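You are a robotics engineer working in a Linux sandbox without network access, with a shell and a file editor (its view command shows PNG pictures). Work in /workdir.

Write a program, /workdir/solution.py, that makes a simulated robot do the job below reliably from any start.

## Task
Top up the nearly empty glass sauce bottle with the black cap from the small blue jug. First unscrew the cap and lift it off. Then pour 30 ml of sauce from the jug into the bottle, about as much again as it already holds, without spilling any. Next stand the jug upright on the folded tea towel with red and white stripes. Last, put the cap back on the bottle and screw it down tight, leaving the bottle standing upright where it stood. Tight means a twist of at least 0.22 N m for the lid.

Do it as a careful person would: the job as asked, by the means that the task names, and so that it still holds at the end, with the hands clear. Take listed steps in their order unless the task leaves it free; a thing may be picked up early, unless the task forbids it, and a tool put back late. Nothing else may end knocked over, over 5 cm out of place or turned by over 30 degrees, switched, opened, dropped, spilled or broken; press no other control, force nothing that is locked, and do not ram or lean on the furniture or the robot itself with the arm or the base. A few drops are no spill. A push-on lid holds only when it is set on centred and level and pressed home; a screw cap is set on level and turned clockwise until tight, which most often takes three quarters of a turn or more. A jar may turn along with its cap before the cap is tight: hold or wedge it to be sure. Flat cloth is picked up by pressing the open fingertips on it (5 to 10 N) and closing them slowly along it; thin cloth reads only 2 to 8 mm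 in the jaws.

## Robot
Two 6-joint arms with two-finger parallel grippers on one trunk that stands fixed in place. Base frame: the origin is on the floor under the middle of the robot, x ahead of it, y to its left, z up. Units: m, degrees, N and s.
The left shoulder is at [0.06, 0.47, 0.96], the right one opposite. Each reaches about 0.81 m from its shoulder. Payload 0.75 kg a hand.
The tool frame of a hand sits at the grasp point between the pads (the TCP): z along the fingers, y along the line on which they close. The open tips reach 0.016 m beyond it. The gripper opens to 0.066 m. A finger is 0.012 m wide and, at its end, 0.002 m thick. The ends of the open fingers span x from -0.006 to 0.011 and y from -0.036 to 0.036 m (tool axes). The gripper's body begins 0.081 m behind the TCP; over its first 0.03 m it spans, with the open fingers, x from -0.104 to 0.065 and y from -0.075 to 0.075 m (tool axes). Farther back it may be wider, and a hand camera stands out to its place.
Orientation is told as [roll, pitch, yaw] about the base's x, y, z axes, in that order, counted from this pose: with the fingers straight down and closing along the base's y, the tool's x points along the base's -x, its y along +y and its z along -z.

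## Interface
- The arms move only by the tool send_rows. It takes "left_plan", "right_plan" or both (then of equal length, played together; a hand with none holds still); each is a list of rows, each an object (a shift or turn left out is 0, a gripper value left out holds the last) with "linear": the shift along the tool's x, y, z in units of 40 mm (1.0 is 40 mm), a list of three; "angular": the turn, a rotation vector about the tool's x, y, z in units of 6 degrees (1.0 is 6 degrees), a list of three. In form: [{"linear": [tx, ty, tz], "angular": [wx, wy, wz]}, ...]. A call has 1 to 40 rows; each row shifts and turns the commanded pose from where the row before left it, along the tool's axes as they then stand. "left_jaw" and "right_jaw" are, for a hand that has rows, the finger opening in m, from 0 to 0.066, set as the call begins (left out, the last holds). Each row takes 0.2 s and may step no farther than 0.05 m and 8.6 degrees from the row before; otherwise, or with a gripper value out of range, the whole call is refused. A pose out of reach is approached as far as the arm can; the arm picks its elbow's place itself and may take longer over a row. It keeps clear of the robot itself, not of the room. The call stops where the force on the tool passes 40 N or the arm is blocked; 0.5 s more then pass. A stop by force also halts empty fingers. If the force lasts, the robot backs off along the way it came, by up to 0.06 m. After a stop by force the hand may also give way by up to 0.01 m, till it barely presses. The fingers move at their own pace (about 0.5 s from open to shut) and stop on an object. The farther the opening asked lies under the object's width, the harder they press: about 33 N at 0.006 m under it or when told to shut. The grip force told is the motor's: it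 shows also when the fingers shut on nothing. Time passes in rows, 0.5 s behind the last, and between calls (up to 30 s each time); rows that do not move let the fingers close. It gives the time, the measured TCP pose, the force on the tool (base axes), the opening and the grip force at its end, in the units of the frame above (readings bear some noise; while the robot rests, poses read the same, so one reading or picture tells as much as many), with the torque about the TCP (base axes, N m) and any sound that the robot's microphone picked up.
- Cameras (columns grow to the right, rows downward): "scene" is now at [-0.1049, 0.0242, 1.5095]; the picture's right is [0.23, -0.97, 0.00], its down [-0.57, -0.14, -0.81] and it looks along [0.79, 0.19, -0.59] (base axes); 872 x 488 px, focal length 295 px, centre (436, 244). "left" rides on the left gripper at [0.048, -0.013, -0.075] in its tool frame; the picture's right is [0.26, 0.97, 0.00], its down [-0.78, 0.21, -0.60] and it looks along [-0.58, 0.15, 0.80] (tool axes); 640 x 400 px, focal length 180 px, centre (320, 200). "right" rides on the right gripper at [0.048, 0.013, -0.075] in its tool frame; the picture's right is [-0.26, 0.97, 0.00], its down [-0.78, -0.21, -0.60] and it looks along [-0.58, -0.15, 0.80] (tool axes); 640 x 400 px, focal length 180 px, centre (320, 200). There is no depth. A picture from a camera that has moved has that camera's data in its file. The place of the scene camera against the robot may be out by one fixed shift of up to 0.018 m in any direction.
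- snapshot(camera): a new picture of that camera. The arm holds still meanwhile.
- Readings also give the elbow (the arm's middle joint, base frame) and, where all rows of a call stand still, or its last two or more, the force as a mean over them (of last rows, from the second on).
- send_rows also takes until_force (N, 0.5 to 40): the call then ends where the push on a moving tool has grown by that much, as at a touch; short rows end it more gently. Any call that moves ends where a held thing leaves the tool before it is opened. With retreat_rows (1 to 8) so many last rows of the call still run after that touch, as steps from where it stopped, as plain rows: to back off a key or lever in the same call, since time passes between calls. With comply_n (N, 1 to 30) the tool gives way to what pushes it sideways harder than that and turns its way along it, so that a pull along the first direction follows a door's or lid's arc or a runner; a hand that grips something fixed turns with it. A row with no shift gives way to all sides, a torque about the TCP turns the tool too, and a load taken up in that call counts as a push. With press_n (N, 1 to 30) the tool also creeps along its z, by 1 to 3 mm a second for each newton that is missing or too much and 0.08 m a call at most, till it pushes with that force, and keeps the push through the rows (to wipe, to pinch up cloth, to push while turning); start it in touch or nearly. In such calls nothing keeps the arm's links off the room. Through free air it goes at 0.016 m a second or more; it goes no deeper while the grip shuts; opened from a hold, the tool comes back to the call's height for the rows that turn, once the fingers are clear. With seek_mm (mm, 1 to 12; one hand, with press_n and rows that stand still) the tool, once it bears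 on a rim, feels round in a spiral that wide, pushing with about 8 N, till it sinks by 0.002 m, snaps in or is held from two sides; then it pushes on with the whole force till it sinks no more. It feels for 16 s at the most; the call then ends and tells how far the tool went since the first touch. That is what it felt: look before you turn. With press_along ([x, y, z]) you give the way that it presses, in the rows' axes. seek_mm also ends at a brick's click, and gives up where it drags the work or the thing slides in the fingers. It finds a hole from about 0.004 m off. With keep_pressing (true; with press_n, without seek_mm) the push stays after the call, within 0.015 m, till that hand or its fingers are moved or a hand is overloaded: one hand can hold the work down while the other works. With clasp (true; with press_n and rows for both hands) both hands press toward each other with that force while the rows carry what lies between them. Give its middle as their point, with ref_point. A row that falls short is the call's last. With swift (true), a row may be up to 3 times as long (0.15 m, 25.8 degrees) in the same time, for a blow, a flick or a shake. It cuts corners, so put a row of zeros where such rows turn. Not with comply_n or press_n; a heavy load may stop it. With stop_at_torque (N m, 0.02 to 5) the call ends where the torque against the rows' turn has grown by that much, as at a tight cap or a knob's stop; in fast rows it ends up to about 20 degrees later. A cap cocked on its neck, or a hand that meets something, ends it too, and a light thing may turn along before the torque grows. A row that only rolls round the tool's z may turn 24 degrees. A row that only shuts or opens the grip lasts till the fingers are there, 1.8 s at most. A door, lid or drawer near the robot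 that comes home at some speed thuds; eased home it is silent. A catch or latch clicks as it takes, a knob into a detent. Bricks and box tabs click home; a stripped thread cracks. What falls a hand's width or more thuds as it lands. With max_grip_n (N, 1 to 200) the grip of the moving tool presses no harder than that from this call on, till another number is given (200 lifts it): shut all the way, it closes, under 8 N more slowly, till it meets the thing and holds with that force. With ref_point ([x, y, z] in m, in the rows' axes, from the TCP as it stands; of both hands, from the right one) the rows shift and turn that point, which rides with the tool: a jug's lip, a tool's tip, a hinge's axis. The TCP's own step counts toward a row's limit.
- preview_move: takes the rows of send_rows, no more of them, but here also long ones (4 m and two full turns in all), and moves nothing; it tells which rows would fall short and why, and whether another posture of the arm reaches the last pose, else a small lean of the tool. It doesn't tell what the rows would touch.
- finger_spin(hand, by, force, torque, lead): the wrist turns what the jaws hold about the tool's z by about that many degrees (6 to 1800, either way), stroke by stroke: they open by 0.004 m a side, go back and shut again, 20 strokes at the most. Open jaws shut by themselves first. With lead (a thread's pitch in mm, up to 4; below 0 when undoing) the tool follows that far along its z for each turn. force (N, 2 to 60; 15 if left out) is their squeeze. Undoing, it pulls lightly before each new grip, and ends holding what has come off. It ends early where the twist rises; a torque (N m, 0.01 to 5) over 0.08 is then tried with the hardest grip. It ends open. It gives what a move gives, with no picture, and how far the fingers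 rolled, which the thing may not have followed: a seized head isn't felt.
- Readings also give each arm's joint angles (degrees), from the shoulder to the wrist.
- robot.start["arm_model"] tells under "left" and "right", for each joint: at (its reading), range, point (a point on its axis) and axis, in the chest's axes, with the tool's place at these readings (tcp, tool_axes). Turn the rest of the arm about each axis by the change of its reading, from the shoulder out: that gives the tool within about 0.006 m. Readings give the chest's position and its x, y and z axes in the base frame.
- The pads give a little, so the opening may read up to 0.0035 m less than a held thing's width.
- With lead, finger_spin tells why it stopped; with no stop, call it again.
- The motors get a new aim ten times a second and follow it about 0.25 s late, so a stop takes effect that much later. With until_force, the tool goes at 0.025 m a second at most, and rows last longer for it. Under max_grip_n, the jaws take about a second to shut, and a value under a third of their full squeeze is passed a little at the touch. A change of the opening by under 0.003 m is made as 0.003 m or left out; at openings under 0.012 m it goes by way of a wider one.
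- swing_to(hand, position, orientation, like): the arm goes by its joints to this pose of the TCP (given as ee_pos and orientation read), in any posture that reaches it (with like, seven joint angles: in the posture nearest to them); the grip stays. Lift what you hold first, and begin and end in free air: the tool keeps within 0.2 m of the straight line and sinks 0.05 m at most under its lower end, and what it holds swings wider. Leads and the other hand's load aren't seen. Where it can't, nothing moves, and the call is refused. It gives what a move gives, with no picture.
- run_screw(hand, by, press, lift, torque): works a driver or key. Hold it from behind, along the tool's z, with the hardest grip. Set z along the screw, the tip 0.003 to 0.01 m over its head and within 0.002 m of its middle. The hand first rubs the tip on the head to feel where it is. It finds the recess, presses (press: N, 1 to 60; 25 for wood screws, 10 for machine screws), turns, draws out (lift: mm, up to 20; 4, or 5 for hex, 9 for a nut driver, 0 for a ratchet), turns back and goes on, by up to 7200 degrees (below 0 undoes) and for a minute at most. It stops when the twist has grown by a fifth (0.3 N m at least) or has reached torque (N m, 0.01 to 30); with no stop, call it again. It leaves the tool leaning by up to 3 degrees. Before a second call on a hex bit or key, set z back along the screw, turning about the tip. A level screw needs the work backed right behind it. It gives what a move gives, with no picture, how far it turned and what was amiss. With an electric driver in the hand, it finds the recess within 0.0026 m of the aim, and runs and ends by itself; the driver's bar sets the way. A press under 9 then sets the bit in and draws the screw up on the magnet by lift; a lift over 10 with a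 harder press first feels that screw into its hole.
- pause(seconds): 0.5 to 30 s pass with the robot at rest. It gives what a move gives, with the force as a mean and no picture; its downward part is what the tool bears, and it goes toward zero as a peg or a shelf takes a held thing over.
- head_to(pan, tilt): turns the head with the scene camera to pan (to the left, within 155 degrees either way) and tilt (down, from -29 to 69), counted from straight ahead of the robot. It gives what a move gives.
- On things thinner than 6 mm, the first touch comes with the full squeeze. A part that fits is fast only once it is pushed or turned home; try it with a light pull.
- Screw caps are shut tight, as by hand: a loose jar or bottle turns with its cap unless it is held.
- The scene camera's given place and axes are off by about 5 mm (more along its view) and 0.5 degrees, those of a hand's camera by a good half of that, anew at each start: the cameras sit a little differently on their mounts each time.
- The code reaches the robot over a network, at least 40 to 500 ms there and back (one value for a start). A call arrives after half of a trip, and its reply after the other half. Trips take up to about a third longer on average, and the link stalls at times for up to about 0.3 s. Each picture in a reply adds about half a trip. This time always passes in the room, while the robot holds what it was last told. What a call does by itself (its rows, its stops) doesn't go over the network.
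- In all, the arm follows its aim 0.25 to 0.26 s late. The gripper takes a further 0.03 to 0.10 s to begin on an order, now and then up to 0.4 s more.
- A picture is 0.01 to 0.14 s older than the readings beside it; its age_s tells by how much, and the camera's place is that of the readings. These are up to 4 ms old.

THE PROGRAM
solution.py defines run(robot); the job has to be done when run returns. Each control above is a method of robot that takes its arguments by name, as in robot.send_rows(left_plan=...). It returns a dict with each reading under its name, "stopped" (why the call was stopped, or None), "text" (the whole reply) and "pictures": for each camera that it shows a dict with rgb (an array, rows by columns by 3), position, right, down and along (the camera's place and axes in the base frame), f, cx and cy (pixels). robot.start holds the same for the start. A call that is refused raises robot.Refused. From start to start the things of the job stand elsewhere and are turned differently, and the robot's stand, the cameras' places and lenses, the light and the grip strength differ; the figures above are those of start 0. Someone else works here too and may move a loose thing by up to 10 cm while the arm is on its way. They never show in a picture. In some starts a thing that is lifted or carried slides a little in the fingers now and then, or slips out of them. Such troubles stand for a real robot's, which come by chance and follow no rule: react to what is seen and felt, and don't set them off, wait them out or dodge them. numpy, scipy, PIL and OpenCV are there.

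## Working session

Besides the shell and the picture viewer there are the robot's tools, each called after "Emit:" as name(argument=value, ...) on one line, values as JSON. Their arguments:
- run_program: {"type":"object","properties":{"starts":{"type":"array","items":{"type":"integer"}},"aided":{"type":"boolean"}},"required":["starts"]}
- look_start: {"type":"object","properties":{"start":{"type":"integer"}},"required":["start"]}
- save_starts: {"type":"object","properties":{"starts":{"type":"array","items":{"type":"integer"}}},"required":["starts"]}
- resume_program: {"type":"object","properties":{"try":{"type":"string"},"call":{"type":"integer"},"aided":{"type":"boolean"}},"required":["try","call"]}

Start 0 reads:
clock: 0.0
left_ee_pos: [0.3004, 0.4701, 1.158]
left_orientation: [0.0, 0.5, -0.1]
left_ft_force: [-0.1, -0.4, 0.2]
left_moment: [0.01, 0.0, -0.02]
left_grip_width: 0.066
left_grasp_force: 0.1
left_joint angles: [0.0, -19.2, 0.0, 90.8, 0.0, 108.9, -0.2]
left_elbow: [0.018, 0.47, 1.2628]
right_ee_pos: [0.3004, -0.4703, 1.1583]
right_orientation: [-0.1, 0.3, 0.1]
right_ft_force: [-0.2, -0.3, -1.5]
right_moment: [0.03, -0.07, -0.02]
right_grip_width: 0.066
right_grasp_force: 0.2
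right_joint angles: [0.0, -19.3, 0.0, 90.7, -0.1, 108.9, -0.2]
right_elbow: [0.0169, -0.4698, 1.263]
chest position: [-0.0001, -0.0, 0.9601]
chest axes: [[1.0, 0.0, 0.0], [0.0, 1.0, 0.0], [0.0, 0.0, 1.0]]
head pan, tilt: [13.3, 36.1]
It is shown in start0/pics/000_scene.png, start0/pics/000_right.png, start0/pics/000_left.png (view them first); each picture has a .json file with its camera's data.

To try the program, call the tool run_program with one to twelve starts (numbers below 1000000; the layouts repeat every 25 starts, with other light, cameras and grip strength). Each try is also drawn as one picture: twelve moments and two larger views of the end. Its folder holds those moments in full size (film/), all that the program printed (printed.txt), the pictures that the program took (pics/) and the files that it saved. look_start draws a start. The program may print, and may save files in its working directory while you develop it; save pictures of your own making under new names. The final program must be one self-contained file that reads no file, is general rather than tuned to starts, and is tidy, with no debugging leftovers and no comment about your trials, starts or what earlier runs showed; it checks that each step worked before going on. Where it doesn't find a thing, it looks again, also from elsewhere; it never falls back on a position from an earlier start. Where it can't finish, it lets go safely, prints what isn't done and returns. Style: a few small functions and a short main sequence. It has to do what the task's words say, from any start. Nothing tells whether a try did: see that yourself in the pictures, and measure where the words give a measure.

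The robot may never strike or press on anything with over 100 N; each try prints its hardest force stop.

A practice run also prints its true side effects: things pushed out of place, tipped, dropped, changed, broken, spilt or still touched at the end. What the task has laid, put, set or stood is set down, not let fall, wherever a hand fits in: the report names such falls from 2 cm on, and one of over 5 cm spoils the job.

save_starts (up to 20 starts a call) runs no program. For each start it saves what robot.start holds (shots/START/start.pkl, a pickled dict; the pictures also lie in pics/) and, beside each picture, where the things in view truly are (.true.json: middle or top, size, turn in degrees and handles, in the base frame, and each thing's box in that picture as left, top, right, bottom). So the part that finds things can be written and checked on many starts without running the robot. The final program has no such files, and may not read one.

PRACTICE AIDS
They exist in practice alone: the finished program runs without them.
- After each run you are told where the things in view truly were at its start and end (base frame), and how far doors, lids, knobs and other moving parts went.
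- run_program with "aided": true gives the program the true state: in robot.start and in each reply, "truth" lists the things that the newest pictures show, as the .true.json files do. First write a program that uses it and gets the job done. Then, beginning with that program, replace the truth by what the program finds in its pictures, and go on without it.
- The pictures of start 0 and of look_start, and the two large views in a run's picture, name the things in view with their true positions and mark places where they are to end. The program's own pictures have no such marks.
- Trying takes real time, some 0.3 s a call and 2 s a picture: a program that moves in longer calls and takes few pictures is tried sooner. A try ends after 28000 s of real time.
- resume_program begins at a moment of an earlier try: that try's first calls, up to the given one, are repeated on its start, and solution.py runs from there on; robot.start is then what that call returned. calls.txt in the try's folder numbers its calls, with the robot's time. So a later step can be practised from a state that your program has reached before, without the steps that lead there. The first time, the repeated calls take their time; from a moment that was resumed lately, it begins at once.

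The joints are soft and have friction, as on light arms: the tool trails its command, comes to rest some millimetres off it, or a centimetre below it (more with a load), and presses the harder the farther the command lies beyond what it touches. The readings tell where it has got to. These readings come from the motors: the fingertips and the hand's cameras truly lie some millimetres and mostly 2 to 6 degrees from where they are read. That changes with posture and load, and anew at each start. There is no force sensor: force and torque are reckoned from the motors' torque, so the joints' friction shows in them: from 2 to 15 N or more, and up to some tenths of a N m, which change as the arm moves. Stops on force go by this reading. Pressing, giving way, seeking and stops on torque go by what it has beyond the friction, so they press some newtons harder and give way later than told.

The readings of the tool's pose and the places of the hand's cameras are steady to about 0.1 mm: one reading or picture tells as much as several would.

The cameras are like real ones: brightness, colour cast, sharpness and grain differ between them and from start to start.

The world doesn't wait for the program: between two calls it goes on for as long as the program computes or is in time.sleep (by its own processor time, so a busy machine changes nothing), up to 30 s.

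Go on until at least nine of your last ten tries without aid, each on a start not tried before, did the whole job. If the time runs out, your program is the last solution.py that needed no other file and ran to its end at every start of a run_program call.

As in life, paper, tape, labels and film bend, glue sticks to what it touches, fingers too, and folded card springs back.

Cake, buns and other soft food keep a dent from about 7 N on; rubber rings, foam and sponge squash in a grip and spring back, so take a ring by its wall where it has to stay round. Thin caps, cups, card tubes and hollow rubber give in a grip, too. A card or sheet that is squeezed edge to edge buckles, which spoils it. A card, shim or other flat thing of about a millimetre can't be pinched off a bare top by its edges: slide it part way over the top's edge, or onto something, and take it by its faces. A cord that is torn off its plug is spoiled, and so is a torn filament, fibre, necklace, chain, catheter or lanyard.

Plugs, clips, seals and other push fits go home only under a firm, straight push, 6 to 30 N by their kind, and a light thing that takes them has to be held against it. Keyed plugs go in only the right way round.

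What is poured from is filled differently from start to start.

```bash
cd /workdir; ls -laR . | head -50; cat start0/pics/*.json; nproc; free -g; python3 -V
```

```text
.:
total 16
drwxr-xr-x  4 agent agent 4096 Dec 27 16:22 .
drwxr-xr-x 22 root  root  4096 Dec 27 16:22 ..
drwxr-xr-x  2 agent agent 4096 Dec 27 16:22 pics
drwxr-xr-x  3 agent agent 4096 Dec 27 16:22 start0

./pics:
total 8
drwxr-xr-x 2 agent agent 4096 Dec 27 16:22 .
drwxr-xr-x 4 agent agent 4096 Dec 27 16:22 ..

./start0:
total 12
drwxr-xr-x 3 agent agent 4096 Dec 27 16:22 .
drwxr-xr-x 4 agent agent 4096 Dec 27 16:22 ..
drwxr-xr-x 2 agent agent 4096 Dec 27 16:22 pics

./start0/pics:
total 1368
drwxr-xr-x 2 agent agent   4096 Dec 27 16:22 .
drwxr-xr-x 3 agent agent   4096 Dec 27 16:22 ..
-rw-r--r-- 1 agent agent    197 Jan  1  1970 000_left.json
-rw-r--r-- 1 agent agent 386297 Jan  1  1970 000_left.png
-rw-r--r-- 1 agent agent    198 Jan  1  1970 000_right.json
-rw-r--r-- 1 agent agent 338450 Jan  1  1970 000_right.png
-rw-r--r-- 1 agent agent    197 Jan  1  1970 000_scene.json
-rw-r--r-- 1 agent agent 649431 Jan  1  1970 000_scene.png
{"position": [0.2528, 0.4574, 1.2331], "right": [-0.2546, 0.967, 0.0002], "down": [0.7808, 0.2054, 0.5901], "along": [0.5706, 0.1504, -0.8074], "f": 180.2, "cx": 320.0, "cy": 200.0, "age_s": 0.026}{"position": [0.2528, -0.4574, 1.2332], "right": [0.2549, 0.967, -0.0044], "down": [0.779, -0.2025, 0.5935], "along": [0.573, -0.1546, -0.8049], "f": 180.2, "cx": 320.0, "cy": 200.0, "age_s": 0.025}{"position": [-0.1049, 0.0242, 1.5095], "right": [0.2307, -0.973, 0.0], "down": [-0.5734, -0.1359, -0.8079], "along": [0.7861, 0.1864, -0.5893], "f": 294.6, "cx": 436.0, "cy": 244.0, "age_s": 0.02}2
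               total        used        free      shared  buff/cache   available
Mem:               3           0           3           0           0           3
Swap:              0           0           0
Python 3.13.15
```

View /workdir/start0/pics/000_scene.png

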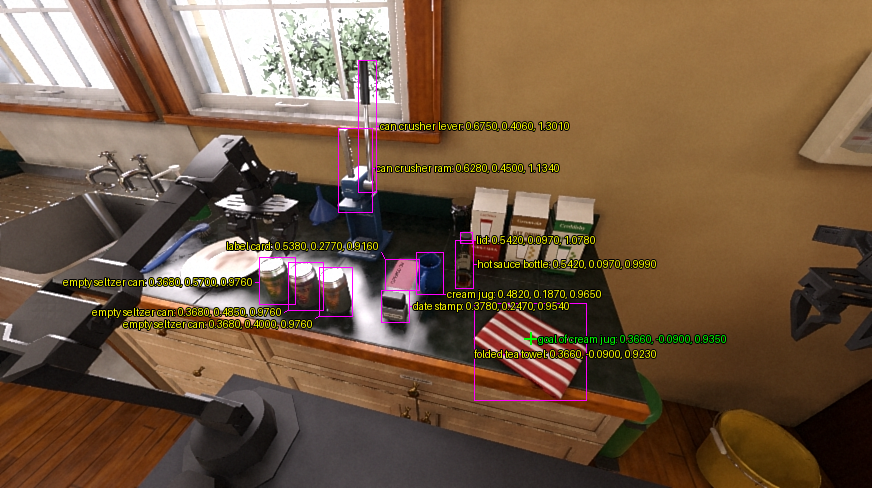

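View /workdir/start0/pics/000_right.png

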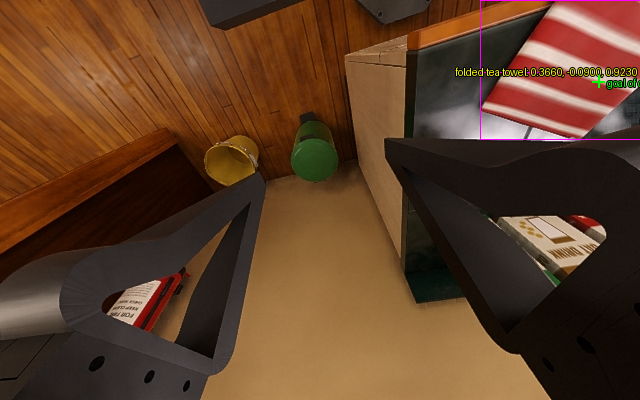

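View /workdir/start0/pics/000_left.png

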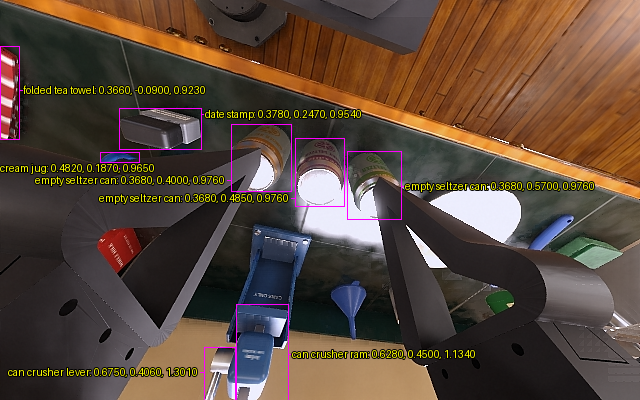

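Emit:
save_starts(starts=[0,1,2,3,4,5,6,7,8,9,10,11,12,13,14,15,16,17,18,19])

```text
shots/0: start.pkl, pics/000_scene.true.json, pics/000_right.true.json, pics/000_left.true.json
shots/1: start.pkl, pics/000_scene.true.json, pics/000_right.true.json, pics/000_left.true.json
shots/2: start.pkl, pics/000_scene.true.json, pics/000_right.true.json, pics/000_left.true.json
shots/3: start.pkl, pics/000_scene.true.json, pics/000_right.true.json, pics/000_left.true.json
shots/4: start.pkl, pics/000_scene.true.json, pics/000_right.true.json, pics/000_left.true.json
shots/5: start.pkl, pics/000_scene.true.json, pics/000_right.true.json, pics/000_left.true.json
shots/6: start.pkl, pics/000_scene.true.json, pics/000_right.true.json, pics/000_left.true.json
shots/7: start.pkl, pics/000_scene.true.json, pics/000_right.true.json, pics/000_left.true.json
shots/8: start.pkl, pics/000_scene.true.json, pics/000_right.true.json, pics/000_left.true.json
shots/9: start.pkl, pics/000_scene.true.json, pics/000_right.true.json, pics/000_left.true.json
shots/10: start.pkl, pics/000_scene.true.json, pics/000_right.true.json, pics/000_left.true.json
shots/11: start.pkl, pics/000_scene.true.json, pics/000_right.true.json, pics/000_left.true.json
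shots/12: start.pkl, pics/000_scene.true.json, pics/000_right.true.json, pics/000_left.true.json
shots/13: start.pkl, pics/000_scene.true.json, pics/000_right.true.json, pics/000_left.true.json
shots/14: start.pkl, pics/000_scene.true.json, pics/000_right.true.json, pics/000_left.true.json
shots/15: start.pkl, pics/000_scene.true.json, pics/000_right.true.json, pics/000_left.true.json
shots/16: start.pkl, pics/000_scene.true.json, pics/000_right.true.json, pics/000_left.true.json
shots/17: start.pkl, pics/000_scene.true.json, pics/000_right.true.json, pics/000_left.true.json
shots/18: start.pkl, pics/000_scene.true.json, pics/000_right.true.json, pics/000_left.true.json
shots/19: start.pkl, pics/000_scene.true.json, pics/000_right.true.json, pics/000_left.true.json
```

Emit:
save_starts(starts=[20,21,22,23,24,25,26,27,28,29,30,31,32,33,34,35,36,37,38,39])

```text
shots/20: start.pkl, pics/000_scene.true.json, pics/000_right.true.json, pics/000_left.true.json
shots/21: start.pkl, pics/000_scene.true.json, pics/000_right.true.json, pics/000_left.true.json
shots/22: start.pkl, pics/000_scene.true.json, pics/000_right.true.json, pics/000_left.true.json
shots/23: start.pkl, pics/000_scene.true.json, pics/000_right.true.json, pics/000_left.true.json
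shots/24: start.pkl, pics/000_scene.true.json, pics/000_right.true.json, pics/000_left.true.json
shots/25: start.pkl, pics/000_scene.true.json, pics/000_right.true.json, pics/000_left.true.json
shots/26: start.pkl, pics/000_scene.true.json, pics/000_right.true.json, pics/000_left.true.json
shots/27: start.pkl, pics/000_scene.true.json, pics/000_right.true.json, pics/000_left.true.json
shots/28: start.pkl, pics/000_scene.true.json, pics/000_right.true.json, pics/000_left.true.json
shots/29: start.pkl, pics/000_scene.true.json, pics/000_right.true.json, pics/000_left.true.json
shots/30: start.pkl, pics/000_scene.true.json, pics/000_right.true.json, pics/000_left.true.json
shots/31: start.pkl, pics/000_scene.true.json, pics/000_right.true.json, pics/000_left.true.json
shots/32: start.pkl, pics/000_scene.true.json, pics/000_right.true.json, pics/000_left.true.json
shots/33: start.pkl, pics/000_scene.true.json, pics/000_right.true.json, pics/000_left.true.json
shots/34: start.pkl, pics/000_scene.true.json, pics/000_right.true.json, pics/000_left.true.json
shots/35: start.pkl, pics/000_scene.true.json, pics/000_right.true.json, pics/000_left.true.json
shots/36: start.pkl, pics/000_scene.true.json, pics/000_right.true.json, pics/000_left.true.json
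shots/37: start.pkl, pics/000_scene.true.json, pics/000_right.true.json, pics/000_left.true.json
shots/38: start.pkl, pics/000_scene.true.json, pics/000_right.true.json, pics/000_left.true.json
shots/39: start.pkl, pics/000_scene.true.json, pics/000_right.true.json, pics/000_left.true.json
```

```bash
cd /workdir; ls shots/0 shots/0/pics; cat shots/0/pics/000_scene.true.json; echo; python3 -c "
import pickle
d=pickle.load(open('shots/0/start.pkl','rb'))
for k,v in d.items():
    if k=='pictures':
        for c,p in v.items(): print(c,{a:(b if a!='rgb' else b.shape) for a,b in p.items()})
    else: print(repr(k),v)
"; pip list 2>/dev/null
```

```text
shots/0:
pics
start.pkl

shots/0/pics:
000_left.json
000_left.png
000_left.true.json
000_right.json
000_right.png
000_right.true.json
000_scene.json
000_scene.png
000_scene.true.json
{"time_s": 0.0, "things": [{"name": "hot sauce bottle", "centre": [0.542, 0.097, 0.999], "size": [0.048, 0.048, 0.168], "yaw": 124.0, "tilt": 0, "foot_top_z": [0.915, 1.083], "box": [455, 240, 473, 288]}, {"name": "cream jug", "centre": [0.482, 0.187, 0.965], "size": [0.115, 0.075, 0.1], "yaw": 180.0, "tilt": 0, "foot_top_z": [0.915, 1.015], "handles": [[0.429, 0.187, 0.979]], "box": [416, 252, 443, 294]}, {"name": "folded tea towel", "centre": [0.366, -0.09, 0.923], "size": [0.166, 0.216, 0.017], "yaw": 151.0, "tilt": 0, "foot_top_z": [0.915, 0.932], "box": [474, 303, 586, 400]}, {"name": "lid", "centre": [0.542, 0.097, 1.078], "size": [0.03, 0.03, 0.016], "yaw": 124.0, "tilt": 0, "foot_top_z": [1.07, 1.086], "box": [460, 232, 472, 243]}, {"name": "empty seltzer can", "centre": [0.368, 0.485, 0.976], "size": [0.066, 0.066, 0.122], "yaw": -90.0, "tilt": 0, "foot_top_z": [0.915, 1.037], "box": [288, 262, 323, 310]}, {"name": "empty seltzer can",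 "centre": [0.368, 0.4, 0.976], "size": [0.066, 0.066, 0.122], "yaw": -90.0, "tilt": 0, "foot_top_z": [0.915, 1.037], "box": [319, 267, 352, 316]}, {"name": "empty seltzer can", "centre": [0.368, 0.57, 0.976], "size": [0.066, 0.066, 0.122], "yaw": -90.0, "tilt": 0, "foot_top_z": [0.915, 1.037], "box": [259, 257, 295, 304]}, {"name": "date stamp", "centre": [0.378, 0.247, 0.954], "size": [0.062, 0.032, 0.078], "yaw": -90.0, "tilt": 0, "foot_top_z": [0.915, 0.993], "handles": [[0.378, 0.247, 0.973]], "box": [381, 290, 409, 322]}, {"name": "can crusher ram", "centre": [0.628, 0.45, 1.134], "moves": "slides", "axis": [0.0, 0.0, -1.0], "now": -0.0, "shut_open": [0.0, 0.126], "box": [338, 128, 372, 212]}, {"name": "label card", "centre": [0.538, 0.277, 0.916], "size": [0.127, 0.076, 0.002], "yaw": 0.0, "tilt": 0, "foot_top_z": [0.915, 0.917], "box": [385, 259, 419, 290]}, {"name": "can crusher lever", "centre": [0.675, 0.406, 1.301], "handles": [[0.695, 0.405, 1.414]], "moves": "turns", "axis": [0.0, -1.0, 0.0], "pivot": [0.648, 0.405, 1.143], "now": -0.0, "shut_open": [0.0, 115.0], "box": [358, 60, 376, 192]}]}
'stopped' None
'text' clock: 0.0
left_ee_pos: [0.3004, 0.4701, 1.158]
left_orientation: [0.0, 0.5, -0.1]
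left_ft_force: [-0.1, -0.4, 0.2]
left_moment: [0.01, 0.0, -0.02]
left_grip_width: 0.066
left_grasp_force: 0.1
left_joint angles: [0.0, -19.2, 0.0, 90.8, 0.0, 108.9, -0.2]
left_elbow: [0.018, 0.47, 1.2628]
right_ee_pos: [0.3004, -0.4703, 1.1583]
right_orientation: [-0.1, 0.3, 0.1]
right_ft_force: [-0.2, -0.3, -1.5]
right_moment: [0.03, -0.07, -0.02]
right_grip_width: 0.066
right_grasp_force: 0.2
right_joint angles: [0.0, -19.3, 0.0, 90.7, -0.1, 108.9, -0.2]
right_elbow: [0.0169, -0.4698, 1.263]
chest position: [-0.0001, -0.0, 0.9601]
chest axes: [[1.0, 0.0, 0.0], [0.0, 1.0, 0.0], [0.0, 0.0, 1.0]]
head pan, tilt: [13.3, 36.1]
'clock' 0.0
'left_ee_pos' [0.3004, 0.4701, 1.158]
'left_orientation' [0.0, 0.5, -0.1]
'left_ft_force' [-0.1, -0.4, 0.2]
'left_moment' [0.01, 0.0, -0.02]
'left_grip_width' 0.066
'left_grasp_force' 0.1
'left_joint angles' [0.0, -19.2, 0.0, 90.8, 0.0, 108.9, -0.2]
'left_elbow' [0.018, 0.47, 1.2628]
'right_ee_pos' [0.3004, -0.4703, 1.1583]
'right_orientation' [-0.1, 0.3, 0.1]
'right_ft_force' [-0.2, -0.3, -1.5]
'right_moment' [0.03, -0.07, -0.02]
'right_grip_width' 0.066
'right_grasp_force' 0.2
'right_joint angles' [0.0, -19.3, 0.0, 90.7, -0.1, 108.9, -0.2]
'right_elbow' [0.0169, -0.4698, 1.263]
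'chest position' [-0.0001, -0.0, 0.9601]
'chest axes' [[1.0, 0.0, 0.0], [0.0, 1.0, 0.0], [0.0, 0.0, 1.0]]
'head pan, tilt' [13.3, 36.1]
scene {'position': array([-0.1049,  0.0242,  1.5095]), 'right': array([ 0.2307, -0.973 ,  0.    ]), 'down': array([-0.5734, -0.1359, -0.8079]), 'along': array([ 0.7861,  0.1864, -0.5893]), 'f': 294.6, 'cx': 436.0, 'cy': 244.0, 'age_s': 0.02, 'rgb': (488, 872, 3)}
right {'position': array([ 0.2528, -0.4574,  1.2332]), 'right': array([ 0.2549,  0.967 , -0.0044]), 'down': array([ 0.779 , -0.2025,  0.5935]), 'along': array([ 0.573 , -0.1546, -0.8049]), 'f': 180.2, 'cx': 320.0, 'cy': 200.0, 'age_s': 0.025, 'rgb': (400, 640, 3)}
left {'position': array([0.2528, 0.4574, 1.2331]), 'right': array([-2.546e-01,  9.670e-01,  2.000e-04]), 'down': array([0.7808, 0.2054, 0.5901]), 'along': array([ 0.5706,  0.1504, -0.8074]), 'f': 180.2, 'cx': 320.0, 'cy': 200.0, 'age_s': 0.026, 'rgb': (400, 640, 3)}
'arm_model' {'left': {'at': [-0.04, -19.21, 0.0, 90.78, -0.01, 108.94, -0.16], 'range': [[-175.0, 175.0], [-104.0, 70.0], [0.0, 0.0], [2.0, 178.0], [-175.0, 175.0], [-105.0, 126.0], [-175.0, 175.0]], 'point': [[0.06, 0.47, -0.048], [0.06, 0.47, 0.0], [0.06, 0.47, 0.0], [0.0175, 0.47, 0.3029], [0.2073, 0.4701, 0.3661], [0.3021, 0.4702, 0.3977], [0.3012, 0.4702, 0.293]], 'axis': [[0.0, 0.0, -1.0], [-0.0007, 1.0, 0.0], [0.0, 0.0, 0.0], [-0.0007, 1.0, 0.0], [-0.9487, -0.0006, -0.3161], [-0.0007, 1.0, 0.0001], [0.009, -0.0001, 1.0]], 'slides': [False, False, False, False, False, False, False], 'tcp': [0.3004, 0.4702, 0.198], 'tool_axes': [[-1.0, 0.0013, 0.0082], [0.0013, 1.0, 0.0001], [-0.0082, 0.0001, -1.0]]}, 'right': {'at': [-0.04, -19.29, 0.0, 90.75, -0.08, 108.89, -0.18], 'range': [[-175.0, 175.0], [-104.0, 70.0], [0.0, 0.0], [2.0, 178.0], [-175.0, 175.0],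 [-105.0, 126.0], [-175.0, 175.0]], 'point': [[0.06, -0.47, -0.0481], [0.06, -0.47, 0.0], [0.06, -0.47, 0.0], [0.0171, -0.47, 0.3028], [0.2067, -0.4701, 0.3664], [0.3015, -0.4702, 0.3982], [0.3009, -0.4703, 0.2935]], 'axis': [[0.0, 0.0, 1.0], [0.0007, 1.0, 0.0], [0.0, 0.0, 0.0], [0.0007, 1.0, 0.0], [0.9481, -0.0007, 0.318], [0.0011, 1.0, -0.0013], [-0.0061, -0.0013, -1.0]], 'slides': [False, False, False, False, False, False, False], 'tcp': [0.3004, -0.4704, 0.1985], 'tool_axes': [[-1.0, -0.0012, 0.0053], [-0.0012, 1.0, -0.0013], [-0.0053, -0.0013, -1.0]]}}
```

```bash
cd /workdir; cat > mont.py <<'E'
import sys,numpy as np
from PIL import Image,ImageDraw
def mont(files,out,cols,scale=1.0,labels=None):
    ims=[Image.open(f).convert('RGB') if isinstance(f,str) else f for f in files]
    ims=[i.resize((int(i.width*scale),int(i.height*scale)),Image.LANCZOS) for i in ims]
    w=max(i.width for i in ims);h=max(i.height for i in ims)
    rows=(len(ims)+cols-1)//cols
    M=Image.new('RGB',(w*cols,h*rows))
    for k,i in enumerate(ims):
        M.paste(i,((k%cols)*w,(k//cols)*h))
        ImageDraw.Draw(M).text(((k%cols)*w+3,(k//cols)*h+3),str(labels[k] if labels else k),fill=(255,255,0))
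    M.save(out)
E
python3 -c "
from mont import *
for a in range(0,24,6):
    mont([f'shots/{i}/pics/000_scene.png' for i in range(a+1,a+7)],f'/tmp/m{a}.png',2,1,list(range(a+1,a+7)))
"
```

```text
(no output)
```

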